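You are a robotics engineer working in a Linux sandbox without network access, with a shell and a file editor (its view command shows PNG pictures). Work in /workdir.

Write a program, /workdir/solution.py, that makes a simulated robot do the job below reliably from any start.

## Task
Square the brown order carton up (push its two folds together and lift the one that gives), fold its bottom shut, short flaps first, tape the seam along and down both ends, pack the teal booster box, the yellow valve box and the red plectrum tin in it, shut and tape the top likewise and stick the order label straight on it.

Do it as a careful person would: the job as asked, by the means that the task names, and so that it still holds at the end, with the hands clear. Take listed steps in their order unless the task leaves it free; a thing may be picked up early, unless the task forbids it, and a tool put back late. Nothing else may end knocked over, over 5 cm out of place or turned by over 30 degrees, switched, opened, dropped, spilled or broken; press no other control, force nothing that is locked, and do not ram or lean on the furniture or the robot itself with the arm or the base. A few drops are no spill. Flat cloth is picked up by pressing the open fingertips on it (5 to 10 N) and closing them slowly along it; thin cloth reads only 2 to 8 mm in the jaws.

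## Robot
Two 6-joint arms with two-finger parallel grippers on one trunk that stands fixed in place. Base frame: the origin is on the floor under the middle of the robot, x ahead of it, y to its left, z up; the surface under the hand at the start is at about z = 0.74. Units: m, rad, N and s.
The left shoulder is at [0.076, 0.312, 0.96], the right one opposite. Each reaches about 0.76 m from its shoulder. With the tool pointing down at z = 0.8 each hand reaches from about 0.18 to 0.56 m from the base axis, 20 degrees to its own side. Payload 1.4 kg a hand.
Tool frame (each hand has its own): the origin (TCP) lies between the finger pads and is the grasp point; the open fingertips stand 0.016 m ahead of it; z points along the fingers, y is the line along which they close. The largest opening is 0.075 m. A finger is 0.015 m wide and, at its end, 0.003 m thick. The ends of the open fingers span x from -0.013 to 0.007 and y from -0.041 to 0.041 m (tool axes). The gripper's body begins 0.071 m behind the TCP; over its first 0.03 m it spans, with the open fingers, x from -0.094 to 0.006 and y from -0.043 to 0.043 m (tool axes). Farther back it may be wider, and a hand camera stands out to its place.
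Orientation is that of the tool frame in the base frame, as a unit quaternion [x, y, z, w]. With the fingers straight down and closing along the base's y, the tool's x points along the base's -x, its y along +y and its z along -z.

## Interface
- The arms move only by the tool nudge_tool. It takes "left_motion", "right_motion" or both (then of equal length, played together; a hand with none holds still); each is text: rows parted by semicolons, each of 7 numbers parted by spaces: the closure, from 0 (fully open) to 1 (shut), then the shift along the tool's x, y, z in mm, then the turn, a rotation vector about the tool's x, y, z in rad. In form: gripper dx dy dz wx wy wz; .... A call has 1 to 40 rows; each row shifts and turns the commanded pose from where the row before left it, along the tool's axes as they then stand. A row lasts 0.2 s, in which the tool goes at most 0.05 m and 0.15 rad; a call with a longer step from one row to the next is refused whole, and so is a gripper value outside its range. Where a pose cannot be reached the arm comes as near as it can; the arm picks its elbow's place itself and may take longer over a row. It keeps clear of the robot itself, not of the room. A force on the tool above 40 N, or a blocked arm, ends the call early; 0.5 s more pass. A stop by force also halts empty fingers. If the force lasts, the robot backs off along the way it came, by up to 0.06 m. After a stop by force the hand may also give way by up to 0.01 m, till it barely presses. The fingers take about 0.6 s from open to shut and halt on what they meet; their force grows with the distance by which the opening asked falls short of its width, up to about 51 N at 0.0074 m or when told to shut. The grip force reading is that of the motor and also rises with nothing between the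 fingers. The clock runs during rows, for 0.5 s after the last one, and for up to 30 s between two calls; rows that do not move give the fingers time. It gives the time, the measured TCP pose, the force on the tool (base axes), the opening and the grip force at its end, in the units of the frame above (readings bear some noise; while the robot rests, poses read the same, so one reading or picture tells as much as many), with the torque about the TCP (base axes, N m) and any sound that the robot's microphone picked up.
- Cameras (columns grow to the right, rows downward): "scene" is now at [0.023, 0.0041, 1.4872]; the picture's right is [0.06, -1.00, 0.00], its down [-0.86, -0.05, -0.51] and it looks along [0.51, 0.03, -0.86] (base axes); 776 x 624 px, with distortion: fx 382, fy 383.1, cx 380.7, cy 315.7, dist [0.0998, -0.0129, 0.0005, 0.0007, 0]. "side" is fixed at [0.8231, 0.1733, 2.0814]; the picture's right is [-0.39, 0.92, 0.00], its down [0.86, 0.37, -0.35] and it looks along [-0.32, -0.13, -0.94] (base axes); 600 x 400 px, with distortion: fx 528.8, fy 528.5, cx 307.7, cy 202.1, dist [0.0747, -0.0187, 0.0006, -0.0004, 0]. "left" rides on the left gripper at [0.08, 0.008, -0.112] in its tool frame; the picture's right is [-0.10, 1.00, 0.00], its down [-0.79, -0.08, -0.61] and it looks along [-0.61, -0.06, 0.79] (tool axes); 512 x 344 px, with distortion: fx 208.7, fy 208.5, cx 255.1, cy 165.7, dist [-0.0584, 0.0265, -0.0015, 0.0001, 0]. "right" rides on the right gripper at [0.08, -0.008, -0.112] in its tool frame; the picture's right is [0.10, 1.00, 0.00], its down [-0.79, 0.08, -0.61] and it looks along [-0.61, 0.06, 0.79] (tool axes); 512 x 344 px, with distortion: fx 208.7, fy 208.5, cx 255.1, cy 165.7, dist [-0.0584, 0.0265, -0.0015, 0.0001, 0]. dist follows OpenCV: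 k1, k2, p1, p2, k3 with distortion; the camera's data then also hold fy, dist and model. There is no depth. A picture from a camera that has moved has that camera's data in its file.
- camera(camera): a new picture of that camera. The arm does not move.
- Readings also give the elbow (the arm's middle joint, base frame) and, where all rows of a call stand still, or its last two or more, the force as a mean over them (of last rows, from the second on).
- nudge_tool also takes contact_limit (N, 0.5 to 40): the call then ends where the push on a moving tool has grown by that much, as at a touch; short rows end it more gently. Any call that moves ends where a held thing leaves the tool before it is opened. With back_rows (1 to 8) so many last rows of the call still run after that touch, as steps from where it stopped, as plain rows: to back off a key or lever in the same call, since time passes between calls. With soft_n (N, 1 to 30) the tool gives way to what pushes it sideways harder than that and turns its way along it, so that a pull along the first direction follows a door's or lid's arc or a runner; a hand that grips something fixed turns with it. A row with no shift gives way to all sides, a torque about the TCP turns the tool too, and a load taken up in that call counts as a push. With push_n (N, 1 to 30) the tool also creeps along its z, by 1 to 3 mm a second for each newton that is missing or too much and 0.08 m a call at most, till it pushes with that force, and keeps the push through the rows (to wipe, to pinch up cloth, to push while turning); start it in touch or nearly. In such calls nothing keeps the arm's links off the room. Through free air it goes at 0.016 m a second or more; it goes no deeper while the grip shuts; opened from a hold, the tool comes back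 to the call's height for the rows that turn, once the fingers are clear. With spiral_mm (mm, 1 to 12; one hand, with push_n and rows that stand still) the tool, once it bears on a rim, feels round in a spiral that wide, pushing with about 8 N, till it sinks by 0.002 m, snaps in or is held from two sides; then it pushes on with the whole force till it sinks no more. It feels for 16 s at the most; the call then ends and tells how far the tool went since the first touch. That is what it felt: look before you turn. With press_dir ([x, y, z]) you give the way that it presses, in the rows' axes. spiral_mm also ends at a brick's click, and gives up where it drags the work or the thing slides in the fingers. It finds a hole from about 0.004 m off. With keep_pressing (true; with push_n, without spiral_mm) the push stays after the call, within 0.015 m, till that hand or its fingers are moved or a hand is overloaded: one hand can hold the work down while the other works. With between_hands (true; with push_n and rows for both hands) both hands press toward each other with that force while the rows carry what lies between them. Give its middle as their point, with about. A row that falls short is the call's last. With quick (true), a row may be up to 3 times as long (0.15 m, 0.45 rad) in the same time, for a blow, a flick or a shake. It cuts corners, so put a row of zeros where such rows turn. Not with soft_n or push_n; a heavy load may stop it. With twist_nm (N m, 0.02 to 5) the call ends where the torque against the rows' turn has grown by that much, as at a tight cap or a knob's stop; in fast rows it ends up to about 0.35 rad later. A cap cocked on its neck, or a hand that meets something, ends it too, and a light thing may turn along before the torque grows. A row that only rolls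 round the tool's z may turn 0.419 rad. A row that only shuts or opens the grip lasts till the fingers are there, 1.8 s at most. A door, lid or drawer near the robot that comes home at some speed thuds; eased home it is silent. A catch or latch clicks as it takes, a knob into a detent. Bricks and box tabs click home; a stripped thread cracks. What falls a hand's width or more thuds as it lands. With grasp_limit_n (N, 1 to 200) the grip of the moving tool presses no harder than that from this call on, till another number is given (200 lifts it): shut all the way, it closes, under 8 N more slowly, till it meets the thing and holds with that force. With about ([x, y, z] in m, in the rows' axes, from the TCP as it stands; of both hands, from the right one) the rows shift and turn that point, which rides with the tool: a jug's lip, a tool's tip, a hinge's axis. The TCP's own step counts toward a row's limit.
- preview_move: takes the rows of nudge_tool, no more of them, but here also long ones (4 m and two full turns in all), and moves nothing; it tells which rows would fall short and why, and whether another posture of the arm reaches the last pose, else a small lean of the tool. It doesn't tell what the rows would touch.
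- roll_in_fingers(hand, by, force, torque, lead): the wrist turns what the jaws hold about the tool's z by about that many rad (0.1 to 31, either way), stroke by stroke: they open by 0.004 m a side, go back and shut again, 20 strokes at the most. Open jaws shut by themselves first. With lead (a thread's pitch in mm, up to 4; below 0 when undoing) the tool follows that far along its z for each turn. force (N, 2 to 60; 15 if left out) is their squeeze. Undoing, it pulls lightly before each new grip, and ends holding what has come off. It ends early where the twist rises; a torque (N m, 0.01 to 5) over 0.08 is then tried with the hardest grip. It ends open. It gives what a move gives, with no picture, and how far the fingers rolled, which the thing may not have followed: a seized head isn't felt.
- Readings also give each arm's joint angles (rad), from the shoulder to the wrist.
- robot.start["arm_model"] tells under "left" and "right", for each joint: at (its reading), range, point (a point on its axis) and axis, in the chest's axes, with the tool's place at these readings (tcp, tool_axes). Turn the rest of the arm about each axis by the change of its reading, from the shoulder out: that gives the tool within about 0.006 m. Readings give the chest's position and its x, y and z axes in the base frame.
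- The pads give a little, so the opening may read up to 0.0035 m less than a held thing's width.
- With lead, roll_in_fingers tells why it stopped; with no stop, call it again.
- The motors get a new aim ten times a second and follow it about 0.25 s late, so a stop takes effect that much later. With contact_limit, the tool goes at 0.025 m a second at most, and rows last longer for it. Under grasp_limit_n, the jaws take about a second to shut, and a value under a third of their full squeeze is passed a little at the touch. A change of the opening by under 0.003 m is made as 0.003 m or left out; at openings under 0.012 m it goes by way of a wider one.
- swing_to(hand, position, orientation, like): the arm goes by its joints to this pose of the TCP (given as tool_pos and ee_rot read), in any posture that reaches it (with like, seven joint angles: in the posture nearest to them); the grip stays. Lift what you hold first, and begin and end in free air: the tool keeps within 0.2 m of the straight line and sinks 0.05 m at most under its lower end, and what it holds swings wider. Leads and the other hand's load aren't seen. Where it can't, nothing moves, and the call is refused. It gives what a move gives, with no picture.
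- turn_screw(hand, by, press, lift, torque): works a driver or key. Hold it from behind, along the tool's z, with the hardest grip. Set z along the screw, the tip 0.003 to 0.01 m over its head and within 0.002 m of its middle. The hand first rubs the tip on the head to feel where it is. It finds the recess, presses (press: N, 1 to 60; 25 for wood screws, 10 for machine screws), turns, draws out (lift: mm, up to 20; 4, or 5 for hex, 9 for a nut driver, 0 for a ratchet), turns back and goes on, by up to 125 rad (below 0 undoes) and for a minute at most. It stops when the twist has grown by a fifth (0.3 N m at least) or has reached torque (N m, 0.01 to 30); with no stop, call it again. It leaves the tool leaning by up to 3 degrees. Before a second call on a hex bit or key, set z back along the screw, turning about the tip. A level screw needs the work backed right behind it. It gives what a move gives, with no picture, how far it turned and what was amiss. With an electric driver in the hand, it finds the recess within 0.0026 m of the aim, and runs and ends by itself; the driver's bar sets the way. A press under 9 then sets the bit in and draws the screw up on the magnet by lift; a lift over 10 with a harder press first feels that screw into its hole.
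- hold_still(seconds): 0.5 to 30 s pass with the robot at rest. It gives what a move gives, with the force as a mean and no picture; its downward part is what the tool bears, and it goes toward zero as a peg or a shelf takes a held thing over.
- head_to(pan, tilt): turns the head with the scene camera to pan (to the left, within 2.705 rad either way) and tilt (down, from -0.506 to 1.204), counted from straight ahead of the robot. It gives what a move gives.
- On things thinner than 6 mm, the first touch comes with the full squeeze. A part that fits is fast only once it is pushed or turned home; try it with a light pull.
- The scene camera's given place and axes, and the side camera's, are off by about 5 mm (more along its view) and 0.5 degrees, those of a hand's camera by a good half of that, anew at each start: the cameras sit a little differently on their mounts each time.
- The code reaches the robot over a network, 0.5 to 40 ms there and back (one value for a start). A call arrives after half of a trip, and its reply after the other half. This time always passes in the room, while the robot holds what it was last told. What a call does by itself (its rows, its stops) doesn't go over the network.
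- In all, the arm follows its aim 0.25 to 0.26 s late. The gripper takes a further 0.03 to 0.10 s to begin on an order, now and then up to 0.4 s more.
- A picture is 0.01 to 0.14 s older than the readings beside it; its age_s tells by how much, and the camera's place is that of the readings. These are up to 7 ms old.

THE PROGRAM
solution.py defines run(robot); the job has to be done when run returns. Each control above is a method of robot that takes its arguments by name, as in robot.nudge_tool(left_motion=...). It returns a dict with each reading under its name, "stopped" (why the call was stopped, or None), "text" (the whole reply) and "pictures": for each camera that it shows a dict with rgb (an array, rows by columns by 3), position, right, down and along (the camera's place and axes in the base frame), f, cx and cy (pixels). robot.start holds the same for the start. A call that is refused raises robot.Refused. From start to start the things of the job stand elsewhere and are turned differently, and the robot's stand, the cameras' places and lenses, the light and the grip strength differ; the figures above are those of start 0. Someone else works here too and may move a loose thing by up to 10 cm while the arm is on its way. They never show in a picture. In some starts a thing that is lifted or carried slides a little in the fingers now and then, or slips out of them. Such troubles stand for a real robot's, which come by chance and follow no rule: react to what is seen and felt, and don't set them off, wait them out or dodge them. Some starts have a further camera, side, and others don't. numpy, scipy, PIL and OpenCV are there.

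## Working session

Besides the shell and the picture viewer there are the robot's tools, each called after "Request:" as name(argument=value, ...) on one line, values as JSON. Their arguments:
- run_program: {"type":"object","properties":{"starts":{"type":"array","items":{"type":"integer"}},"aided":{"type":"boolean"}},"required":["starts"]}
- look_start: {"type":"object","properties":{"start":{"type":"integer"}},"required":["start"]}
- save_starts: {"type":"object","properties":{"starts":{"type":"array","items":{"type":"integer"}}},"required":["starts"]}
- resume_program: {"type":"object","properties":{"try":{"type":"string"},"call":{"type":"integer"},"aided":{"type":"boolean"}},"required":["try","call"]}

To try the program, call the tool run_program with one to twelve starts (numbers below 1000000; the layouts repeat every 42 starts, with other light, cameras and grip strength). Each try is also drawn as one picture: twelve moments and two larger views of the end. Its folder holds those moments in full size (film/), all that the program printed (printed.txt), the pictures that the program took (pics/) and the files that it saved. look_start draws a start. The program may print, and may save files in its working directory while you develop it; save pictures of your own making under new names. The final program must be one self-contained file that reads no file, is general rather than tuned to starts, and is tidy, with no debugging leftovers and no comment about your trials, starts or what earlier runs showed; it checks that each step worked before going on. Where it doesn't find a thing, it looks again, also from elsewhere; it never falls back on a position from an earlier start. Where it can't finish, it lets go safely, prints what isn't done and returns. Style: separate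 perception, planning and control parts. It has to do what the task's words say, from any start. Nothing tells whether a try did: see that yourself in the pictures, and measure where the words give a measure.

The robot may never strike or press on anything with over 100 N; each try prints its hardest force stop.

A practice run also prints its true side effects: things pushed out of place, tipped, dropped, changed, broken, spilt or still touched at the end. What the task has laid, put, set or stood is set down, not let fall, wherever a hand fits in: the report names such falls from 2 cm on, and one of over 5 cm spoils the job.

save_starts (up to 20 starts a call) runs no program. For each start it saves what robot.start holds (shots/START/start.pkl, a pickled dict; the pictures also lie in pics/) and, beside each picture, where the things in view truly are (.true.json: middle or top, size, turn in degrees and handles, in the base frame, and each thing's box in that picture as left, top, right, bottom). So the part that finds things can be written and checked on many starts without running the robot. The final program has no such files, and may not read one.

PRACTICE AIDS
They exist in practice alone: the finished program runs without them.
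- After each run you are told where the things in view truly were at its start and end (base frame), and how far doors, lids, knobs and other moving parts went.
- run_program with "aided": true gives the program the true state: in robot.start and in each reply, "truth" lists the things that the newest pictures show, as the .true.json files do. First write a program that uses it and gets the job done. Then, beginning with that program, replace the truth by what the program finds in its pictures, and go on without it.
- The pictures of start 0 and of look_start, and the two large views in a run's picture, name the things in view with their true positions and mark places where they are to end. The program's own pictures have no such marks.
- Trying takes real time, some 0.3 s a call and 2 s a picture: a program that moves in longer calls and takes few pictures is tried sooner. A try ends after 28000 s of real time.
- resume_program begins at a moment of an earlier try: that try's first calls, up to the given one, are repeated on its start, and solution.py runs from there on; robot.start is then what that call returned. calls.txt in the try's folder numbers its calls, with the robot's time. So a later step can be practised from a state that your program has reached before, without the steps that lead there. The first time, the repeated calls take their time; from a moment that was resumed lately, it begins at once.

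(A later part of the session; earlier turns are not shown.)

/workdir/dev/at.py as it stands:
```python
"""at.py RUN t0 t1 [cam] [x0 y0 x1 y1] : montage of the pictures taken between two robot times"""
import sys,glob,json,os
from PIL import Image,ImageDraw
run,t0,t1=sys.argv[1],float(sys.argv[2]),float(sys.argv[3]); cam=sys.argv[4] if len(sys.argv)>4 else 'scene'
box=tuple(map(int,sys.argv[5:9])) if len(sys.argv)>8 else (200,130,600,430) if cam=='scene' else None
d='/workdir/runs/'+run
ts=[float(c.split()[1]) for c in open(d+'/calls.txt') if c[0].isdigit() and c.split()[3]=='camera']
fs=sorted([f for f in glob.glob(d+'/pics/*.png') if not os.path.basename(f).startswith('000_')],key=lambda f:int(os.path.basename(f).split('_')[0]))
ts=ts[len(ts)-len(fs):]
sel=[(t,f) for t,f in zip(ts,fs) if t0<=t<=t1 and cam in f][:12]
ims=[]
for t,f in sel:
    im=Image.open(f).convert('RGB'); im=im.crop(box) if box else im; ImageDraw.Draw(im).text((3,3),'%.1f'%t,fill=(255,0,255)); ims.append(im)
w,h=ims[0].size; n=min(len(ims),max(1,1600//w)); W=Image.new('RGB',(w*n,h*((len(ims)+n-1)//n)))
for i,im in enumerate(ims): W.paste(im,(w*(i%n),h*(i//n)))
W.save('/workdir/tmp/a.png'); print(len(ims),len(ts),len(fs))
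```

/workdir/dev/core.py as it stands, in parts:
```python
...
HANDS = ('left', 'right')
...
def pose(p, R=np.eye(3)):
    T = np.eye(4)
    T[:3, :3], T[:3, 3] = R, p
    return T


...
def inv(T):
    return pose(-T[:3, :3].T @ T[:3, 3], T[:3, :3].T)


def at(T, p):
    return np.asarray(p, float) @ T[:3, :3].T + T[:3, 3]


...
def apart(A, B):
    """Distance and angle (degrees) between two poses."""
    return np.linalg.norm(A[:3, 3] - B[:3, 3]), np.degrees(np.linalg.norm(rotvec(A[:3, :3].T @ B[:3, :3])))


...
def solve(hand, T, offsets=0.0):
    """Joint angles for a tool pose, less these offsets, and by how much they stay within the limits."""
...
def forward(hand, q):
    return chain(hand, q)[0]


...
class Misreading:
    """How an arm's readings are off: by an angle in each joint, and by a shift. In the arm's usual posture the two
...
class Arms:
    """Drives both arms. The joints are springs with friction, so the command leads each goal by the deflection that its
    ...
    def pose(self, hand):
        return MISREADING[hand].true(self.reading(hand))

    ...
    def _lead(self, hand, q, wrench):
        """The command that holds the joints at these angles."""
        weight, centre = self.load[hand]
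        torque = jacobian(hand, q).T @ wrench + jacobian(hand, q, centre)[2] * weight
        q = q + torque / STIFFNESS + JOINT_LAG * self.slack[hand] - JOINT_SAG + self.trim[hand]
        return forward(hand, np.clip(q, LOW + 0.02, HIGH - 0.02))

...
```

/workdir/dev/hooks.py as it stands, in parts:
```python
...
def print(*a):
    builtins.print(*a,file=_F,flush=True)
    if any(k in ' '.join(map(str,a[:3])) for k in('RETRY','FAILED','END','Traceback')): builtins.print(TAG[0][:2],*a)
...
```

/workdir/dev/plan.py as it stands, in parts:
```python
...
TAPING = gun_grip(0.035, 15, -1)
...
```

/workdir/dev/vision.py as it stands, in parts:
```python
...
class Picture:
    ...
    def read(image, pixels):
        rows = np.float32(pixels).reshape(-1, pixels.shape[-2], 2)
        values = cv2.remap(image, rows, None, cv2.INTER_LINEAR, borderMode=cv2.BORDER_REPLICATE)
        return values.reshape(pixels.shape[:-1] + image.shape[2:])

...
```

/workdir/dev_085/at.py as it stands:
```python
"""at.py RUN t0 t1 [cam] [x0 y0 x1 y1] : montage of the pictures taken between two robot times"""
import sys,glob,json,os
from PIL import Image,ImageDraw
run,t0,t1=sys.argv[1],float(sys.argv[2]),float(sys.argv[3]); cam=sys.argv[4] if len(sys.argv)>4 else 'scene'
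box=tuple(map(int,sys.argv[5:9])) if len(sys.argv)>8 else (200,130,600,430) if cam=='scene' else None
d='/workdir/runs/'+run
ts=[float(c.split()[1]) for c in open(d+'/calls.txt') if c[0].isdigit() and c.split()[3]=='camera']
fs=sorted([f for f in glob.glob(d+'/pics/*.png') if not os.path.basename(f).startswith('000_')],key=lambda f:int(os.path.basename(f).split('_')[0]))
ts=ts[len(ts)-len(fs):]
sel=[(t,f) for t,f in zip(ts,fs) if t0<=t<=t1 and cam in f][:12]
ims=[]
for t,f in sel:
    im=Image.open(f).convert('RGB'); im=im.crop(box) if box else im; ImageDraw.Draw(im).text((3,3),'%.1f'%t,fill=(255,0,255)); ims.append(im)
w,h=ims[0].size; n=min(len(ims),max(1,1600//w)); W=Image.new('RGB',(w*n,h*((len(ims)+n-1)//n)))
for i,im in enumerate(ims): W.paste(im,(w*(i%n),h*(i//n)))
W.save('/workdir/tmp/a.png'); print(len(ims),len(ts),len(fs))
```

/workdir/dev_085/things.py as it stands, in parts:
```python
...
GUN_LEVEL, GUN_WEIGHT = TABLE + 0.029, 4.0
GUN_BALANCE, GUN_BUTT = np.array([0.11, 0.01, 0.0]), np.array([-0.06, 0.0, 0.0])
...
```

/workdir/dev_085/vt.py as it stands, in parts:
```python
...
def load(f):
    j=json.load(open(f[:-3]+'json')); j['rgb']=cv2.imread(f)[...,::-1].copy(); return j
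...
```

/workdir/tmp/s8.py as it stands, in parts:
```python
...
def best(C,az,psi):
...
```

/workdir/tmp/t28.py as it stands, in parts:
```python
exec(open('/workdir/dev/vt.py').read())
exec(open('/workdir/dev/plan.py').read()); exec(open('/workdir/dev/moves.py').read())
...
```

```bash
cd /workdir && grep -n "^9:" -A28 runs/086_start41/detail.txt | cut -c1-200; echo; grep -n "^6:" -A100 runs/086_start10/detail.txt | cut -c1-170 | grep -B1000 -m1 "7:pack" | head -75
```

```text
226:9:packing the red plectrum tin 899.7 real 1838
227-   > carton 899.7 [459  38] -11 3 0 0 0 err [ 5 -1] -0.4 90  sup 0.84
228-   > item 899.7 [618 394 755] -61 err [5 2 0] 0 0.968
229-   packing [0.459 0.038] -11.4294 25 (np.int64(-1), np.int64(18), np.int64(-21)) 2.9998
230-   packing [0.459 0.038] -11.405 25 (np.int64(-1), np.int64(18), np.int64(-21)) 2.97
231-   > item_at_hand FAILED the thing is out of view []
232-   RETRY 916.0 the thing is out of view
233-   > carton 926.2 [458  38] -11 3 0 0 0 err [ 5 -1] -0.4 90  sup 0.84
234-   packing [0.458 0.038] -11.3618 25 (np.int64(-1), np.int64(18), np.int64(-21)) 2.9012
235-   > carton 926.2 [459  38] -11 3 0 0 0 err [ 4 -1] -0.4 90  sup 0.84
236-   packing [0.459 0.038] -11.3835 25 (np.int64(-1), np.int64(18), np.int64(-21)) 2.9813
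237-   > item_at_hand FAILED the thing is out of view []
238-   RETRY 943.2 the thing is out of view
239-   > carton 953.4 [458  38] -11 3 0 0 0 err [ 5 -1] -0.4 90  sup 0.85
240-   packing [0.458 0.038] -11.405 25 (np.int64(-1), np.int64(18), np.int64(-21)) 2.9956
241-   > carton 953.4 [459  38] -11 3 0 0 0 err [ 5 -1] -0.4 90  sup 0.84
242-   packing [0.459 0.038] -11.4024 25 (np.int64(-1), np.int64(18), np.int64(-21)) 2.8669
243-   > item_at_hand FAILED the thing is not there [0.258]
244-   RETRY 968.8 the thing is not there
245-   > carton 979.1 [458  38] -11 3 0 0 0 err [ 5 -1] -0.4 90  sup 0.84
246-   packing [0.458 0.038] -11.4204 25 (np.int64(-1), np.int64(18), np.int64(-21)) 2.965
247-   > carton 979.1 [459  38] -11 3 0 0 0 err [ 4 -1] -0.4 90  sup 0.85
248-   packing [0.459 0.038] -11.4091 25 (np.int64(-1), np.int64(18), np.int64(-21)) 2.9983
249-   > item_at_hand FAILED the thing is not there [0.235]
250-   RETRY 994.8 the thing is not there
251-   > carton 1005.0 [458  39] -11 84 0 0 0 err [ 5 -1] -0.4 90  sup 0.81
252-   packing [0.458 0.039] -11.4411 25 (np.int64(-1), np.int64(18), np.int64(-21)) 2.9789
253-   > carton 1005.0 [459  38] -11 3 0 0 0 err [ 5 -1] -0.4 90  sup 0.86
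254-   packing [0.459 0.038] -11.4276 25 (np.int64(-1), np.int64(18), np.int64(-21)) 3.0021

119:6:turning the carton over 530.2 real 1034
120-   > overturning_carton 530.2 [ 422 -110] -27 0 0.7155142163757571 [0.56 0.58] [0.52 0.57] 24.318 0.716 -5.662 0.327
121-   > carton 530.2 [ 422 -111] -27 93 93 90 90 err [-5  1] 0.7 90 bb=90 fb=90 lb=95 lw=88 sup 0.7
122-   play -0.0004 0.0029
123-   [-32  83] 549.0 ang 37 r 52 -29.0 90 L [2 0 7] [ 0 -5 -1] R [2 0 2] [-1  5 -1]
124-   [ -5 130] 551.2 ang 49 r 52 -26.0 97 L [ -4   0 -16] [ 1 -5  2] R [1 1 1] [-1  4 -1]
125-   [ 10 160] 553.2 ang 74 r 52 -26.0 95 L [  2   2 -11] [ 0 -4  2] R [1 1 1] [ 0  4 -1]
126-   [ -5 198] 555.2 ang 192 r 48 149.0 98 L [  2   2 -14] [ 0 -5  1] R [2 3 4] [-1  3 -1]
127-   [-30 198] 556.7 ang 190 r 48 152.0 94 L [-1  2 -8] [ 2 -6  1] R [1 1 0] [-1  3  1]
128-   [-30 172] 558.3 ang 189 r 47 156.0 87 L [1 1 7] [ 0 -5  0] R [-1  0 -3] [0 4 1]
129-   [  0 168] 560.0 ang 189 r 49 150.0 96 L [ -1   1 -14] [-1 -4  1] R [0 1 1] [0 4 0]
130-   [ 20 153] 561.5 ang 190 r 48 153.0 91 L [2 2 1] [ 1 -5  1] R [-2  1  1] [ 1  6 -1]
131-   [ 40 132] 563.1 ang 209 r 49 155.0 90 L [-2  2  1] [ 0 -5  0] R [-1  1 -1] [0 3 1]
132-   [ 58 105] 565.1 ang 224 r 50 155.0 91 L [0 3 2] [ 0 -5  0] R [ 0  2 -1] [-1  2  1]
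133-   > overturning_carton 574.4 [396 -96] -26 0 0.8475073615005845 [-0.01  0.28] [0.3 0.3] 34.292 0.848 18.732 0.64
134-   RETRY 574.4 the carton did not swing right round
135-   > carton 579.1 [396 -97] -26 93 93 90 90 err [3 0] 0.2 90 fb=90 sup 0.85
136-   play 0.0013 0.0028
137-   [-32  83] 593.5 ang 145 r 39 154.0 90 L [1 1 1] [ 2 -6  1] R [ 2 -1  1] [ 0  7 -1]
138-   [ -5 130] 595.7 ang 163 r 39 156.0 93 L [ -2   1 -10] [ 0 -5  1] R [ 1 -1 -1] [-1  6 -1]
139-   [ 10 160] 597.7 ang 174 r 39 156.0 94 L [  0   2 -11] [ 1 -5  1] R [1 0 1] [ 0  7 -1]
140-   [ -5 198] 599.6 ang 181 r 39 159.0 95 L [  0   2 -13] [ 2 -5  2] R [4 0 4] [ 0  6 -1]
141-   [-30 198] 601.2 ang 198 r 40 148.0 86 L [2 3 4] [ 0 -5  0] R [ 1 -1 -3] [0 5 1]
142-   [-30 172] 602.9 ang 198 r 40 147.0 85 L [1 2 4] [ 0 -5  0] R [ 0 -2 -4] [0 5 0]
143-   [  0 168] 604.4 ang 197 r 40 152.0 89 L [ 2  2 -3] [-1 -5  2] R [-1 -1 -2] [0 5 0]
144-   [ 20 153] 606.0 ang 199 r 39 153.0 88 L [3 3 6] [-2 -5 -1] R [6 0 5] [ 0  9 -3]
145-   [ 40 132] 607.5 ang 203 r 38 155.0 88 L [ 6  7 26] [-1 -8 -4] R [17  5 25] [-2 12 -8]
146-   [ 58 105] 609.5 ang 268 r 22 60.0 88 L [ 2  6 24] [ 1 -9 -5] R [-4  3  9] [ 0  6 -4]
147-   > overturning_carton 618.9 [333 -69] -29 -1 0.7164991682977173 [-0.    0.01] [0. 0.] 1.619 0.415 26.477 0.716
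148-   RETRY 618.9 the carton did not swing right round
149-  ! reach left -0.034 [ 0.288  1.225  0.843  1.518  0.271 -0.832] t 630.3
150-   play -0.0018 0.0038
151-  PV 634.8 right hand would fall short: row 5 (row 5: the arm would meet the robot's body; short by 0.006 m and 0.035 rad; no clear posture r
152-  PV 636.5 right hand would fall short: row 1 (row 1: the arm would meet the robot's body; short by 0.006 m and 0.017 rad; no clear posture r
153-   [ -3 108] 637.6 ang 275 r 37 62.0 88 L [-5 -5 -5] [ 2 -3  1] R [12 -7  2] [-2 -2 -1]
154-   [-20 135] 639.2 ang 257 r 34 144.0 90 L [ 0  2 -4] [ 0 -5  0] R [2 0 0] [0 5 0]
155-   [-20 165] 640.8 ang 195 r 27 147.0 101 L [ 0  2 -8] [ 0 -5  1] R [ 2 -1  0] [-1  6 -2]
156-   [ 30 165] 643.0 ang 192 r 29 146.0 99 L [-1  3 -5] [ 1 -5  0] R [0 0 0] [-1  4 -1]
157-   [ 30 140] 644.5 ang 191 r 28 144.0 96 L [2 3 2] [ 0 -6  0] R [-1  0 -2] [0 3 0]
158-   [ 10 120] 646.1 ang 190 r 28 145.0 96 L [4 3 3] [ 0 -6  0] R [ 2  0 -2] [0 6 1]
159-  PV 646.1 right hand would fall short: row 3 (row 3: the arm would meet the robot's body; short by 0.007 m and 0.017 rad; no clear posture r
160-   [-10  98] 647.7 ang 187 r 28 140.0 101 L [4 3 3] [-1 -6  0] R [-10   1  13] [1 3 1]
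161-  PV 647.7 right hand would fall short: row 1 (row 1: the arm would meet the robot's body; short by 0.014 m and 0.017 rad; no clear posture r
162-   > overturning_carton 655.0 [344 -72] -37 0 0.7980774623841889 [0.04 0.28] [0.19 0.25] 37.69 0.798 12.188 0.528
163-   RETRY 655.0 the carton did not swing right round
164-   > carton 659.7 [343 -72] -38 99 99 39 78 err [ 3 -1] -0.6 90 fb=90 lw=88 sup 0.74
165-   > carton_has_moved 668.1 False 0.016 23.348 6.856 0.455 44.918 0.715
166-   play 0.007 0.0051
167-   > carton 684.9 [ 429 -103] -30 108 108 36 72 err [ 4 -1] -0.0 90  sup 0.72
168-  ! reach left -0.013 [ 0.274  1.306  0.642  1.079  0.246 -0.256] t 692.0
169-   play 0.0001 0.005
170-   [-32  83] 699.6 ang 149 r 41 148.0 90 L [0 2 3] [ 1 -5  0] R [ 2 -1  4] [0 8 0]
171-   [ -5 130] 701.9 ang 166 r 41 148.0 94 L [  2   4 -11] [ 0 -5  2] R [-2  0  2] [0 5 0]
172-   [ 10 160] 703.9 ang 185 r 41 151.0 95 L [  2   4 -12] [ 1 -5  2] R [-1  1  5] [0 5 0]
173-   [ -5 198] 705.9 ang 199 r 41 157.0 97 L [ -1   4 -16] [ 2 -5  2] R [0 2 7] [ 0  5 -1]
174-   [-30 198] 707.5 ang 201 r 41 140.0 85 L [2 3 6] [ 2 -6  1] R [-3  0 -2] [0 4 1]
175-   [-30 172] 709.1 ang 200 r 40 139.0 85 L [3 3 4] [ 1 -6  0] R [-5 -1 -3] [0 5 1]
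176-   [  0 168] 710.7 ang 201 r 41 150.0 93 L [  2   4 -11] [-1 -5  1] R [-3  1  2] [1 4 1]
177-   [ 20 153] 712.2 ang 209 r 41 146.0 88 L [1 5 4] [ 0 -6 -1] R [2 1 5] [ 0  7 -1]
178-   [ 40 132] 713.8 ang 220 r 38 145.0 88 L [ 3  9 22] [ 1 -8 -3] R [ 3  5 21] [ 0  9 -5]
179-   [ 58 105] 715.5 ang 261 r 35 44.0 88 L [ 6  8 26] [-1 -8 -4] R [-3  5 16] [ 1  7 -4]
180-   > overturning_carton 724.8 [378 -76] -33 -1 0.6545028209448969 [-0.01  0.01] [-0. -0.] 19.384 0.575 23.521 0.655
181-   RETRY 724.8 the carton did not swing right round
182-   > overturning_carton 730.0 [378 -76] -32 -1 0.6594287635736792 [-0.    0.01] [-0.01  0.  ] 16.946 0.552 23.831 0.659
183-   play -0.0026 0.0044
184-   [ -3 108] 742.7 ang 277 r 40 56.0 88 L [-2  1 -2] [ 1 -5  0] R [-1  0  0] [0 5 0]
185-   [-20 135] 744.3 ang 261 r 38 153.0 92 L [-1  3 -7] [ 2 -6  1] R [2 2 4] [0 2 0]
186-   [-20 165] 745.9 ang 173 r 31 144.0 101 L [ -2   1 -11] [ 3 -5  1] R [2 1 4] [0 3 0]
187-   [ 30 165] 748.1 ang 177 r 32 143.0 100 L [ -3   1 -11] [-1 -4  2] R [-4  0  1] [ 0  2 -1]
188-   [ 30 140] 749.8 ang 179 r 32 142.0 95 L [0 1 0] [-1 -5  1] R [-5 -1  0] [1 3 2]
189-   [ 10 120] 751.4 ang 180 r 32 144.0 94 L [2 2 2] [-1 -5  1] R [-1  1 -1] [1 2 1]
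190-   [-10  98] 753.0 ang 185 r 33 143.0 93 L [4 2 6] [ 0 -5  0] R [-1  1  0] [1 2 2]
191-  PV 753.0 right hand would fall short: row 3 (row 3: the arm would meet the robot's body; short by 0.005 m and 0.0 rad; no clear posture rea
192-   > overturning_carton 759.8 [390 -84] -34 0 0.7953139153109472 [0.  0.3] [0.19 0.23] 36.507 0.795 14.784 0.559
193-   RETRY 759.8 the carton did not swing right round
```

```bash
cd /workdir && grep -h "overturning_carton" runs/08[3-6]_*/detail.txt | cut -c6-150 | awk '{ $1=""; print }' | sed 's/0\.[0-9]\{8,\}//' | sort -k6 | cut -c1-110 | head -80; python3 dev/at.py 086_start10 574 575 scene 200 130 600 430
```

```text
 730.0 [378 -76] -32 -1  [-0. 0.01] [-0.01 0. ] 16.946 0.552 23.831 0.659
 618.9 [333 -69] -29 -1  [-0. 0.01] [0. 0.] 1.619 0.415 26.477 0.716
 597.5 [399 22] -29 2  [-0. 0.08] [-0.09 -0.02] 45.281 0.81 8.12 0.489
 591.2 [397 -22] -27 2  [-0. 0.24] [0.18 0.23] 61.735 0.814 8.402 0.469
 652.1 [386 -14] -26 2  [-0. 0.25] [0.16 0.17] 56.855 0.84 10.838 0.503
 724.8 [378 -76] -33 -1  [-0.01 0.01] [-0. -0.] 19.384 0.575 23.521 0.655
 587.6 [395 9] -21 2  [-0.01 0.22] [0.03 0.11] 63.677 0.794 11.908 0.49
 574.4 [396 -96] -26 0  [-0.01 0.28] [0.3 0.3] 34.292 0.848 18.732 0.64
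 607.0 [400 -97] -27 0  [-0.01 0.3 ] [0.29 0.29] 31.599 0.805 16.684 0.614
 606.3 [403 17] -22 2  [-0.02 0.19] [-0.3 -0.24] 66.697 0.82 13.561 0.513
 593.3 [372 70] -19 2  [-0.03 0.09] [0.01 0.02] 58.954 0.803 15.95 0.533
 578.0 [389 30] -27 2  [-0.17 -0.12] [-0.16 -0.15] 13.037 0.508 4.408 0.444 [-0.17 -0.12] [-0.16 -0.15] 13.0
 626.2 [398 -38] -25 2  [0. 0.15] [0.13 0.14] 41.812 0.761 14.526 0.552
 759.8 [390 -84] -34 0  [0. 0.3] [0.19 0.23] 36.507 0.795 14.784 0.559
 816.1 [426 1] -29 2  [0.01 0.1 ] [-0.18 -0.17] 58.324 0.851 16.778 0.555
 793.6 [446 -55] -34 2  [0.01 0.13] [0.18 0.2 ] 56.426 0.835 14.423 0.532
 615.5 [392 20] -29 2  [0.01 0.14] [-0.08 -0.06] 47.895 0.794 15.808 0.557
 584.7 [395 -19] -25 2  [0.01 0.15] [0.14 0.15] 44.502 0.818 8.609 0.508
 693.4 [404 -79] -30 2  [0.01 0.23] [0.3 0.3] 58.707 0.791 20.869 0.572
 612.6 [400 -98] -28 2  [0.01 0.28] [0.26 0.26] 37.633 0.768 18.153 0.632
 567.4 [418 -25] -24 2  [0.02 0.17] [0.08 0.09] 52.221 0.796 24.382 0.624
 615.1 [377 -3] -26 2  [0.02 0.21] [0.06 0.07] 61.969 0.812 20.638 0.568
 592.9 [398 -20] -24 2  [0.02 0.27] [0.07 0.18] 50.861 0.807 11.203 0.509
 553.5 [401 13] -25 2  [0.03 0.11] [0.15 0.2 ] 60.001 0.814 10.965 0.494
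 570.1 [394 -11] -27 2  [0.03 0.15] [0.16 0.17] 46.408 0.774 5.899 0.457
 645.6 [400 -33] -29 2  [0.03 0.19] [0.12 0.17] 52.745 0.732 8.263 0.463
 589.8 [396 -28] -25 2  [0.04 0.15] [-0.03 0.03] 42.844 0.784 6.387 0.483
 675.2 [397 15] -31 2  [0.04 0.15] [0.11 0.11] 43.85 0.803 8.826 0.497
 559.8 [400 11] -32 2  [0.04 0.16] [0.01 0.01] 52.643 0.77 2.979 0.425
 532.2 [379 55] -20 2  [0.04 0.2 ] [-0.07 -0.06] 55.89 0.823 1.397 0.413
 655.0 [344 -72] -37 0  [0.04 0.28] [0.19 0.25] 37.69 0.798 12.188 0.528
 607.5 [405 -5] -31 2  [0.05 0.18] [-0.14 -0.13] 57.373 0.831 1.457 0.413
 560.2 [418 -8] -33 2  [0.05 0.22] [0.21 0.26] 59.447 0.815 7.747 0.465
 728.9 [382 47] -25 2  [0.06 0.13] [0.12 0.16] 42.676 0.764 5.647 0.458
 605.0 [415 -17] -29 2  [0.06 0.2 ] [-0.11 -0.09] 54.753 0.822 5.638 0.452
 622.2 [427 -86] -31 2  [0.06 0.29] [0.25 0.25] 44.349 0.805 17.511 0.591
 635.4 [401 -14] -26 2  [0.08 0.15] [0.14 0.16] 46.627 0.801 8.509 0.487
 618.7 [402 -9] -28 2  [0.12 0.23] [0.23 0.24] 57.008 0.799 6.112 0.452
 682.3 [413 26] -29 0  [0.41 0.47] [0.17 0.2 ] 28.617 0.699 -0.569 0.394
 514.3 [438 -22] -34 0  [0.42 0.47] [0.38 0.4 ] 32.796 0.68 -3.767 0.368
 568.7 [428 -31] -32 0  [0.43 0.48] [0.44 0.44] 38.702 0.732 -4.647 0.351
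 580.8 [417 -50] -29 0  [0.44 0.5 ] [0.44 0.45] 30.297 0.715 7.916 0.481
 544.9 [403 51] -25 0  [0.45 0.47] [0.06 0.08] 37.241 0.715 3.287 0.428
 588.8 [426 -34] -32 0  [0.45 0.47] [0.44 0.45] 27.123 0.681 -1.512 0.381
 524.7 [419 -33] -31 0  [0.45 0.48] [0.44 0.45] 31.381 0.708 -2.789 0.367
 629.0 [414 -3] -34 0  [0.46 0.49] [0.42 0.42] 26.583 0.696 1.694 0.419
 537.6 [423 -39] -31 0  [0.48 0.49] [0.36 0.36] 29.129 0.729 3.813 0.442
 521.4 [439 -44] -29 0  [0.48 0.51] [0.47 0.48] 36.542 0.735 8.74 0.479
 562.9 [409 -29] -32 0  [0.48 0.51] [0.48 0.48] 43.152 0.753 11.883 0.496
 504.2 [425 -9] -32 0  [0.5 0.52] [0.39 0.43] 23.873 0.601 3.074 0.426 [0.5 0.52] [0.39 0.43] 23.873 0.601
 514.4 [428 -10] -36 0  [0.51 0.51] [0.5 0.5] 30.952 0.667 0.932 0.408
 530.6 [418 8] -32 0  [0.51 0.55] [0.52 0.53] 35.445 0.756 2.358 0.429
 565.6 [417 -1] -31 0  [0.51 0.56] [0.53 0.54] 35.342 0.756 3.963 0.449
 558.2 [429 -7] -29 0  [0.52 0.53] [0.19 0.21] 41.41 0.72 11.258 0.485
 541.7 [418 -6] -26 0  [0.52 0.53] [0.26 0.29] 32.765 0.65 6.034 0.445
 589.0 [424 -58] -37 0  [0.52 0.55] [0.19 0.22] 24.361 0.587 1.706 0.413 [0.52 0.55] [0.19 0.22] 24.361 0.587
 550.5 [426 -1] -33 0  [0.53 0.56] [0.12 0.21] 29.821 0.728 -5.332 0.342
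 486.6 [406 33] -27 0  [0.54 0.55] [0.54 0.55] 37.945 0.75 4.431 0.441
 539.6 [419 -41] -28 0  [0.55 0.56] [0.48 0.49] 30.705 0.735 7.801 0.484
 644.5 [425 -97] -33 0  [0.55 0.57] [0.41 0.43] 42.202 0.744 11.3 0.49
 770.8 [452 -18] -35 0  [0.55 0.58] [0.52 0.53] 32.391 0.703 5.083 0.447
 556.0 [433 -36] -33 0  [0.55 0.58] [0.56 0.57] 34.47 0.721 -0.059 0.399
 547.9 [427 -43] -31 0  [0.56 0.57] [-0.19 -0.14] 37.189 0.759 5.754 0.454
 601.1 [418 -37] -30 0  [0.56 0.57] [0.31 0.32] 34.49 0.727 8.516 0.479
 545.2 [425 -44] -32 0  [0.56 0.58] [-0.18 -0.15] 30.825 0.654 6.814 0.455
 747.2 [463 -73] -36 0  [0.56 0.58] [0.13 0.18] 40.871 0.78 15.047 0.515
 557.6 [426 -24] -32 0  [0.58 0.59] [-0.19 -0.09] 38.454 0.753 8.766 0.477
 530.2 [ 422 -110] -27 0  [0.56 0.58] [0.52 0.57] 24.318 0.716 -5.662 0.327
 577.2 [ 452 -103] -35 0  [0.56 0.59] [0.26 0.3 ] 32.758 0.757 5.661 0.46
 561.1 [ 430 -114] -29 0  [0.57 0.58] [0.49 0.5 ] 28.915 0.754 11.707 0.539
1 210 210
```

View /workdir/tmp/a.png

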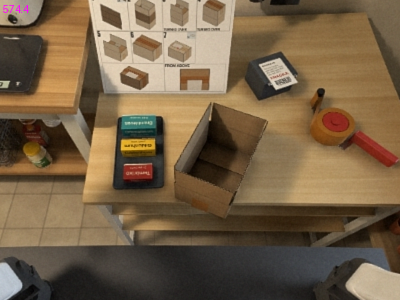

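```bash
cd /workdir && cat > tmp/t41.py <<'E'
exec(open('/workdir/dev/vt.py').read())
for l in pickle.load(open('/workdir/runs/086_start24/log.pkl','rb')):
    if 'goal' in l and (452<=l['t']<=466 or 532<l['t']<536):
        s=l['state']; print(l['t'],s['text'][:700].replace('\n',' | ')); print('goal',l['goal']['right'][0][:3,3],l['goal']['left'][0][:3,3])
E
python3 tmp/t41.py | cut -c1-900; ls runs/086_start24; cat runs/086_start24/printed.txt | tail -5
```

```text
452.6 t: 452.6 | left_tool_pos: [0.2258, 0.4489, 1.0293] | left_ee_rot: [-0.363, 0.911, 0.062, 0.185] | left_wrist_force: [1.4, 0.2, 2.4] | left_moment: [-0.06, -0.03, -0.06] | left_width: 0.0 | left_grasp_force: 39.4 | left_joint angles: [-0.745, -0.36, 0.0, 1.927, 1.182, 1.555, 0.016] | left_elbow: [0.0062, 0.25, 1.2071] | right_tool_pos: [0.4828, -0.4992, 0.9904] | right_ee_rot: [0.911, 0.374, 0.169, 0.041] | right_wrist_force: [1.1, -1.0, -6.4] | right_moment: [-0.27, 0.06, -0.09] | right_width: 0.0218 | right_grasp_force: 50.9 | right_joint angles: [-0.616, 0.482, 0.0, 1.281, 1.122, 1.332, 1.778] | right_elbow: [0.1761, -0.3821, 1.1941] | right joints allow a turn about the tool's z of: [0.175, -4.014] | chest position: [0.0001
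goal [ 0.488 -0.475  0.975] [0.229 0.441 1.02 ]
459.5 t: 459.5 | left_tool_pos: [0.3599, -0.0046, 1.02] | left_ee_rot: [0.24, 0.93, -0.095, 0.262] | left_wrist_force: [-0.2, 0.8, 0.1] | left_moment: [-0.03, 0.03, 0.0] | left_width: 0.065 | left_grasp_force: 0.0 | left_joint angles: [0.808, 0.255, 0.0, 1.433, 0.901, 1.681, 0.272] | left_elbow: [0.1199, 0.2369, 1.216] | right_tool_pos: [0.4374, -0.1959, 1.1767] | right_ee_rot: [-0.455, 0.62, 0.129, 0.626] | right_wrist_force: [-0.6, -0.4, -2.4] | right_moment: [-0.04, -0.04, 0.03] | right_width: 0.0218 | right_grasp_force: 51.1 | right_joint angles: [0.003, -0.302, 0.0, 1.897, 0.244, 0.757, -0.627] | right_elbow: [0.0011, -0.3, 1.2121] | left joints allow a turn about the tool's z of: [2.443, -1.745] | right joints allow a turn abo
goal [ 0.458 -0.198  1.135] [0.365 0.003 1.014]
461.6 t: 461.6 | left_tool_pos: [0.36, -0.0045, 1.02] | left_ee_rot: [0.24, 0.93, -0.096, 0.262] | left_wrist_force: [0.4, -0.8, 0.2] | left_mean force: [-0.89, 1.16, -1.37] | left_moment: [0.06, -0.01, 0.0] | left_width: 0.075 | left_grasp_force: 0.1 | left_joint angles: [0.808, 0.255, 0.0, 1.433, 0.901, 1.679, 0.272] | left_elbow: [0.12, 0.2381, 1.2158] | right_tool_pos: [0.4371, -0.197, 1.166] | right_ee_rot: [-0.447, 0.638, 0.136, 0.612] | right_wrist_force: [-1.1, -0.5, -2.7] | right_mean force: [4.76, -0.78, -0.64] | right_moment: [-0.02, -0.04, 0.06] | right_width: 0.0218 | right_grasp_force: 51.3 | right_joint angles: [0.002, -0.293, 0.0, 1.901, 0.276, 0.768, -0.62] | right_elbow: [0.0041, -0.2999, 1.213] | left joints allow a
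goal [ 0.456 -0.199  1.125] [0.366 0.003 1.014]
462.3 t: 462.3 | left_tool_pos: [0.3605, -0.0061, 1.0352] | left_ee_rot: [0.24, 0.928, -0.099, 0.267] | left_wrist_force: [-3.7, 4.5, -4.0] | left_moment: [-0.03, -0.07, -0.03] | left_width: 0.075 | left_grasp_force: 0.1 | left_joint angles: [0.808, 0.255, 0.0, 1.375, 0.942, 1.679, 0.272] | left_elbow: [0.1201, 0.2369, 1.2149] | right_tool_pos: [0.4366, -0.1976, 1.1632] | right_ee_rot: [-0.445, 0.642, 0.139, 0.608] | right_wrist_force: [0.4, -0.3, -3.2] | right_moment: [-0.03, -0.03, 0.04] | right_width: 0.0218 | right_grasp_force: 51.1 | right_joint angles: [0.002, -0.291, 0.0, 1.901, 0.288, 0.77, -0.62] | right_elbow: [0.0041, -0.2999, 1.213] | left joints allow a turn about the tool's z of: [2.443, -1.745] | chest position: [0.00
goal [ 0.456 -0.199  1.125] [0.366 0.003 1.025]
464.0 t: 464.0 | left_tool_pos: [0.3587, -0.0039, 1.034] | left_ee_rot: [0.24, 0.93, -0.096, 0.263] | left_wrist_force: [-4.2, 5.7, -3.4] | left_moment: [-0.03, -0.06, -0.03] | left_width: 0.075 | left_grasp_force: 0.0 | left_joint angles: [0.808, 0.255, 0.0, 1.375, 0.955, 1.679, 0.272] | left_elbow: [0.1201, 0.2369, 1.2149] | right_tool_pos: [0.4356, -0.1982, 1.2772] | right_ee_rot: [-0.452, 0.61, 0.114, 0.641] | right_wrist_force: [-4.7, 1.4, -9.3] | right_moment: [-0.04, 0.01, -0.12] | right_width: 0.0218 | right_grasp_force: 51.3 | right_joint angles: [0.0, -0.192, 0.0, 1.421, 0.562, 0.77, -0.621] | right_elbow: [0.03, -0.2999, 1.2192] | right joints allow a turn about the tool's z of: [2.618, -1.396] | chest position: [0.0001, 
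goal [ 0.456 -0.2    1.215] [0.366 0.003 1.025]
533.0 t: 533.0 | left_tool_pos: [0.3613, -0.0067, 1.0208] | left_ee_rot: [0.229, 0.933, -0.089, 0.263] | left_wrist_force: [0.2, 0.9, -0.1] | left_moment: [-0.04, 0.0, -0.02] | left_width: 0.065 | left_grasp_force: 0.1 | left_joint angles: [0.815, 0.271, 0.0, 1.408, 0.915, 1.702, 0.297] | left_elbow: [0.122, 0.2339, 1.214] | right_tool_pos: [0.4439, -0.1937, 1.1778] | right_ee_rot: [-0.461, 0.611, 0.138, 0.628] | right_wrist_force: [-0.4, -0.3, -2.4] | right_moment: [0.05, -0.07, 0.01] | right_width: 0.0218 | right_grasp_force: 50.8 | right_joint angles: [-0.003, -0.271, 0.0, 1.878, 0.227, 0.723, -0.632] | right_elbow: [0.009, -0.3, 1.2141] | left joints allow a turn about the tool's z of: [2.443, -1.745] | right joints allow a turn
goal [ 0.465 -0.196  1.136] [0.367 0.001 1.015]
535.1 t: 535.1 | left_tool_pos: [0.3611, -0.0069, 1.0209] | left_ee_rot: [0.229, 0.933, -0.089, 0.263] | left_wrist_force: [0.3, -0.2, 0.1] | left_mean force: [-0.86, 0.79, -1.23] | left_moment: [-0.01, -0.02, -0.01] | left_width: 0.075 | left_grasp_force: 0.0 | left_joint angles: [0.817, 0.269, 0.0, 1.407, 0.915, 1.702, 0.297] | left_elbow: [0.122, 0.2339, 1.214] | right_tool_pos: [0.4447, -0.1947, 1.1676] | right_ee_rot: [-0.455, 0.627, 0.146, 0.616] | right_wrist_force: [-0.8, -1.0, -2.4] | right_mean force: [3.1, -0.85, -3.16] | right_moment: [0.05, -0.12, 0.05] | right_width: 0.0218 | right_grasp_force: 51.0 | right_joint angles: [-0.003, -0.258, 0.0, 1.881, 0.251, 0.73, -0.623] | right_elbow: [0.0131, -0.2999, 1.2149] | left joi
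goal [ 0.464 -0.197  1.127] [0.367 0.001 1.015]
535.8 t: 535.8 | left_tool_pos: [0.3631, -0.0083, 1.0356] | left_ee_rot: [0.228, 0.931, -0.094, 0.27] | left_wrist_force: [-4.2, 5.5, -3.7] | left_moment: [-0.04, -0.06, 0.03] | left_width: 0.075 | left_grasp_force: 0.0 | left_joint angles: [0.815, 0.272, 0.0, 1.353, 0.951, 1.702, 0.297] | left_elbow: [0.122, 0.2339, 1.214] | right_tool_pos: [0.4441, -0.1948, 1.1644] | right_ee_rot: [-0.453, 0.632, 0.149, 0.611] | right_wrist_force: [-1.1, 0.1, -1.2] | right_moment: [0.05, -0.1, 0.04] | right_width: 0.0218 | right_grasp_force: 51.2 | right_joint angles: [-0.003, -0.257, 0.0, 1.881, 0.264, 0.731, -0.623] | right_elbow: [0.0131, -0.2999, 1.2149] | left joints allow a turn about the tool's z of: [2.443, -1.745] | chest position: [0.000
goal [ 0.464 -0.197  1.127] [0.367 0.001 1.025]
calls.txt
detail.txt
film
film.png
log.pkl
pics
printed.txt
solution.py
5:    RETRY 604.9 stopped in row 29 (right hand): the arm was blocked; the commanded pose is now the measured one
5:    RETRY 657.4 stopped in row 30 (right hand): the arm was blocked; the commanded pose is now the measured one
5:    RETRY 711.5 stopped in row 29 (right hand): the arm was blocked; the commanded pose is now the measured one
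5:    RETRY 784.8 stopped in row 29 (right hand): the arm was blocked; the commanded pose is now the measured one
5: FAILED 5:taping the bottom stopped in row 29 (right hand): the arm was blocked; the commanded pose is now the measured one
```

View /workdir/runs/086_start24/film/10_765s.png

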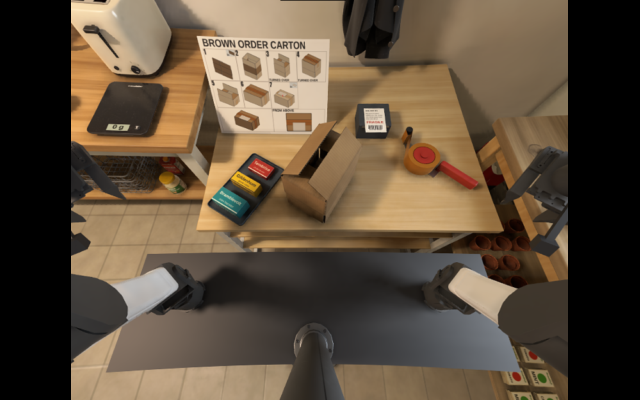

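```bash
cd /workdir && cat > tmp/t42.py <<'E'
exec(open('/workdir/dev/vt.py').read())
rows=[]
for f in sorted(glob.glob('/workdir/runs/08[56]_*/log.pkl')):
    L=pickle.load(open(f,'rb')); best=[]
    for l in L:
        if 'goal' in l:
            s=l['state']
            for h in HANDS:
                R=pose(s[h+'_tool_pos'],Rotation.from_quat(s[h+'_ee_rot']).as_matrix())
                d,a=apart(R,l['aim'][h]); best.append((d,a,l['t'],h,l['step'][:10],np.linalg.norm(s[h+'_wrist_force']).round(1),np.linalg.norm(l['goal'][h][1][:3]).round(1)))
    best.sort(key=lambda r:-r[0]); free=[b for b in best if b[6]==0]
    print(f.split('/')[-2],'all',[(round(b[0],3),round(b[1]),b[2],b[4]) for b in best[:2]],'free',[(round(b[0],3),round(b[1],1),b[2],b[4],float(b[5])) for b in free[:3]])
m=Misreading('right',np.r_[.5,.1,.1,10.4,-2.3,-1.3,-.001,-.002,-.002])
class R: start=None
A=Arms.__new__(Arms); A.load={'right':(GUN_WEIGHT,None)}; A.slack={'right':np.zeros(6)}; A.trim={'right':np.zeros(6)}
exec(open('/workdir/dev/plan.py').read())
A.load={'right':(GUN_WEIGHT,at(inv(TAPING),GUN_BALANCE))}
q=np.array([0.003,-0.302,1.897,0.244,0.757,-0.627]); print(apart(A._lead('right',q,np.zeros(6)),forward('right',q)),solve('right',A._lead('right',q,np.zeros(6)))[0]-q)
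E
python3 tmp/t42.py | sed 's/np.float64//g' | cut -c1-260; grep -h "blocked" runs/0[5-8]*/detail.txt | cut -c1-90 | sort | uniq | head -30
```

```text
085_start10 all [((0.117), 21, 527.9, '5:taping t'), ((0.117), 21, 526.6, '5:taping t')] free [((0.048), (7.2), 431.9, '5:taping t', 8.5), ((0.041), (9.2), 480.9, '5:taping t', 11.4), ((0.041), (3.5), 843.7, '9:packing ', 13.7)]
085_start11 all [((0.1), 17, 1048.0, '12:taping '), ((0.1), 17, 1049.5, '12:taping ')] free [((0.053), (8.9), 1219.4, '14:stickin', 11.6), ((0.049), (9.6), 1224.5, '14:stickin', 7.2), ((0.044), (9.8), 540.3, '5:taping t', 8.5)]
085_start12 all [((0.108), 21, 224.7, '1:squaring'), ((0.103), 19, 1056.6, '12:taping ')] free [((0.045), (7.4), 573.4, '5:taping t', 9.4), ((0.044), (7.2), 578.6, '5:taping t', 8.8), ((0.042), (6.9), 570.0, '5:taping t', 7.9)]
085_start13 all [((0.107), 21, 182.2, '1:squaring'), ((0.092), 17, 183.6, '1:squaring')] free [((0.042), (6.3), 437.9, '5:taping t', 7.8), ((0.018), (2.8), 172.6, '1:squaring', 4.7), ((0.017), (3.6), 323.1, '3:folding ', 9.6)]
085_start17 all [((0.117), 25, 176.2, '1:squaring'), ((0.103), 19, 1163.4, '12:taping ')] free [((0.047), (7.1), 529.2, '5:taping t', 8.6), ((0.046), (6.8), 532.6, '5:taping t', 8.1), ((0.045), (6.7), 538.6, '5:taping t', 8.2)]
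085_start20 all [((0.11), 21, 1037.2, '12:taping '), ((0.11), 21, 1038.9, '12:taping ')] free [((0.048), (10.3), 546.0, '5:taping t', 8.2), ((0.047), (7.5), 1044.8, '12:taping ', 9.2), ((0.045), (7.3), 1050.0, '12:taping ', 8.8)]
085_start31 all [((0.114), 21, 175.0, '1:squaring'), ((0.111), 19, 1067.4, '12:taping ')] free [((0.064), (8.3), 1232.1, '14:stickin', 6.6), ((0.064), (8.5), 1326.7, '14:stickin', 5.4), ((0.063), (8.3), 1201.0, '14:stickin', 4.7)]
085_start4 all [((0.114), 19, 1159.8, '12:taping '), ((0.114), 19, 1161.4, '12:taping ')] free [((0.05), (10.5), 1289.1, '14:stickin', 4.3), ((0.042), (7.0), 1165.7, '12:taping ', 9.6), ((0.04), (10.0), 1175.7, '12:taping ', 10.4)]
085_start41 all [((0.112), 21, 172.6, '1:squaring'), ((0.097), 17, 174.0, '1:squaring')] free [((0.019), (4.4), 266.5, '3:folding ', 11.8), ((0.019), (1.0), 347.3, '4:folding ', 2.6), ((0.018), (1.2), 543.8, '4:folding ', 3.3)]
085_start6 all [((0.101), 19, 498.2, '5:taping t'), ((0.101), 19, 501.5, '5:taping t')] free [((0.044), (6.9), 505.8, '5:taping t', 9.0), ((0.043), (6.8), 511.3, '5:taping t', 8.1), ((0.042), (6.6), 502.4, '5:taping t', 8.2)]
085_start8 all [((0.112), 21, 156.6, '1:squaring'), ((0.104), 19, 504.3, '5:taping t')] free [((0.047), (10.5), 1001.7, '12:taping ', 7.4), ((0.043), (9.3), 518.6, '5:taping t', 9.6), ((0.042), (9.1), 457.2, '5:taping t', 6.2)]
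085_start9 all [((0.11), 19, 997.0, '12:taping '), ((0.11), 19, 1018.2, '12:taping ')] free [((0.05), (10.3), 1035.8, '12:taping ', 9.2), ((0.046), (7.0), 528.4, '5:taping t', 8.7), ((0.046), (9.5), 475.4, '5:taping t', 7.1)]
086_start0 all [((0.101), 22, 155.6, '1:squaring'), ((0.099), 18, 1006.6, '12:taping ')] free [((0.046), (9.1), 458.7, '5:taping t', 7.4), ((0.043), (7.3), 1010.9, '12:taping ', 8.2), ((0.042), (7.5), 510.6, '5:taping t', 8.0)]
086_start10 all [((0.122), 21, 1265.9, '12:taping '), ((0.121), 21, 1265.0, '12:taping ')] free [((0.049), (7.2), 402.0, '5:taping t', 8.2), ((0.044), (7.4), 1313.1, '13:putting', 13.4), ((0.043), (5.6), 1310.8, '13:putting', 7.8)]
086_start14 all [((0.103), 20, 152.3, '1:squaring'), ((0.101), 17, 1005.2, '12:taping ')] free [((0.045), (10.4), 1020.8, '12:taping ', 7.8), ((0.043), (7.0), 520.1, '5:taping t', 8.5), ((0.042), (7.0), 1011.0, '12:taping ', 7.7)]
086_start15 all [((0.107), 19, 963.6, '12:taping '), ((0.107), 19, 959.3, '12:taping ')] free [((0.046), (10.0), 447.4, '5:taping t', 9.5), ((0.044), (10.1), 506.6, '5:taping t', 10.4), ((0.04), (9.6), 977.0, '12:taping ', 10.8)]
086_start16 all [((0.11), 21, 154.1, '1:squaring'), ((0.106), 19, 1014.0, '12:taping ')] free [((0.048), (10.4), 527.0, '5:taping t', 9.2), ((0.045), (9.7), 1029.4, '12:taping ', 10.7), ((0.044), (7.0), 1019.8, '12:taping ', 9.1)]
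086_start18 all [((0.117), 21, 937.9, '12:taping '), ((0.117), 21, 941.1, '12:taping ')] free [((0.049), (9.6), 438.0, '5:taping t', 11.2), ((0.049), (7.8), 492.5, '5:taping t', 8.9), ((0.047), (7.6), 497.7, '5:taping t', 8.9)]
086_start19 all [((0.101), 19, 521.3, '5:taping t'), ((0.101), 19, 522.3, '5:taping t')] free [((0.05), (10.6), 1031.8, '12:taping ', 9.3), ((0.047), (9.7), 535.6, '5:taping t', 5.8), ((0.045), (9.1), 470.6, '5:taping t', 7.5)]
086_start21 all [((0.115), 24, 158.4, '1:squaring'), ((0.101), 20, 159.8, '1:squaring')] free [((0.054), (10.1), 459.6, '5:taping t', 10.1), ((0.051), (7.2), 1005.3, '12:taping ', 8.7), ((0.05), (7.1), 1001.9, '12:taping ', 9.6)]
086_start22 all [((0.111), 23, 201.1, '1:squaring'), ((0.109), 21, 544.3, '5:taping t')] free [((0.044), (9.4), 1041.3, '12:taping ', 9.7), ((0.043), (6.7), 1032.0, '12:taping ', 8.7), ((0.042), (6.5), 1028.6, '12:taping ', 9.8)]
086_start23 all [((0.116), 24, 199.6, '1:squaring'), ((0.105), 21, 158.3, '1:squaring')] free [((0.044), (9.8), 566.7, '5:taping t', 8.0), ((0.044), (9.6), 1047.0, '12:taping ', 8.8), ((0.042), (6.9), 1037.4, '12:taping ', 8.5)]
086_start24 all [((0.1), 22, 141.9, '1:squaring'), ((0.094), 19, 141.9, '1:squaring')] free [((0.066), (8.7), 479.3, '5:taping t', 5.1), ((0.056), (6.8), 480.3, '5:taping t', 2.5), ((0.048), (5.6), 498.7, '5:taping t', 8.1)]
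086_start41 all [((0.113), 21, 154.6, '1:squaring'), ((0.102), 18, 690.5, '5:taping t')] free [((0.051), (10.4), 665.4, '5:taping t', 11.6), ((0.046), (7.1), 719.9, '5:taping t', 8.2), ((0.045), (6.9), 716.3, '5:taping t', 9.3)]
((0.037716495684453955), (8.909553238219106)) [-0.    -0.022 -0.027 -0.09  -0.009 -0.023]
   RETRY 459.5 stopped in row 29 (right hand): the arm was blocked; the commanded pose is 
   RETRY 533.0 stopped in row 29 (right hand): the arm was blocked; the commanded pose is 
   RETRY 604.9 stopped in row 29 (right hand): the arm was blocked; the commanded pose is 
   RETRY 657.4 stopped in row 30 (right hand): the arm was blocked; the commanded pose is 
   RETRY 711.5 stopped in row 29 (right hand): the arm was blocked; the commanded pose is 
   RETRY 740.1 stopped in row 4 (right hand): the arm was blocked; the commanded pose is n
   RETRY 784.8 stopped in row 29 (right hand): the arm was blocked; the commanded pose is 
   RETRY 800.5 stopped in row 7 (left hand): the arm was blocked (forearm on something out
   RETRY 815.4 stopped in row 3 (right hand): the arm was blocked (hand on something outsi
   RETRY 896.7 stopped in row 4 (right hand): the arm was blocked; the commanded pose is n
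  ! 1180.1 stopped in row 5 (right hand): the arm was blocked; the commanded pose is now t
  ! 459.5 stopped in row 29 (right hand): the arm was blocked; the commanded pose is now t
  ! 461.6 stopped in row 5 (right hand): the arm was blocked; the commanded pose is now th
  ! 533.0 stopped in row 29 (right hand): the arm was blocked; the commanded pose is now t
  ! 535.1 stopped in row 5 (right hand): the arm was blocked; the commanded pose is now th
  ! 604.9 stopped in row 29 (right hand): the arm was blocked; the commanded pose is now t
  ! 606.9 stopped in row 5 (right hand): the arm was blocked; the commanded pose is now th
  ! 657.4 stopped in row 30 (right hand): the arm was blocked; the commanded pose is now t
  ! 659.5 stopped in row 5 (right hand): the arm was blocked; the commanded pose is now th
  ! 711.5 stopped in row 29 (right hand): the arm was blocked; the commanded pose is now t
  ! 713.5 stopped in row 5 (right hand): the arm was blocked; the commanded pose is now th
  ! 740.1 stopped in row 4 (right hand): the arm was blocked; the commanded pose is now th
  ! 784.8 stopped in row 29 (right hand): the arm was blocked; the commanded pose is now t
  ! 786.9 stopped in row 5 (right hand): the arm was blocked; the commanded pose is now th
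  ! 800.5 stopped in row 7 (left hand): the arm was blocked (forearm on something outside)
  ! 815.4 stopped in row 3 (right hand): the arm was blocked (hand on something outside); 
  ! 896.7 stopped in row 4 (right hand): the arm was blocked; the commanded pose is now th
FAILED 5:taping the bottom stopped in row 29 (right hand): the arm was blocked; the comman
```

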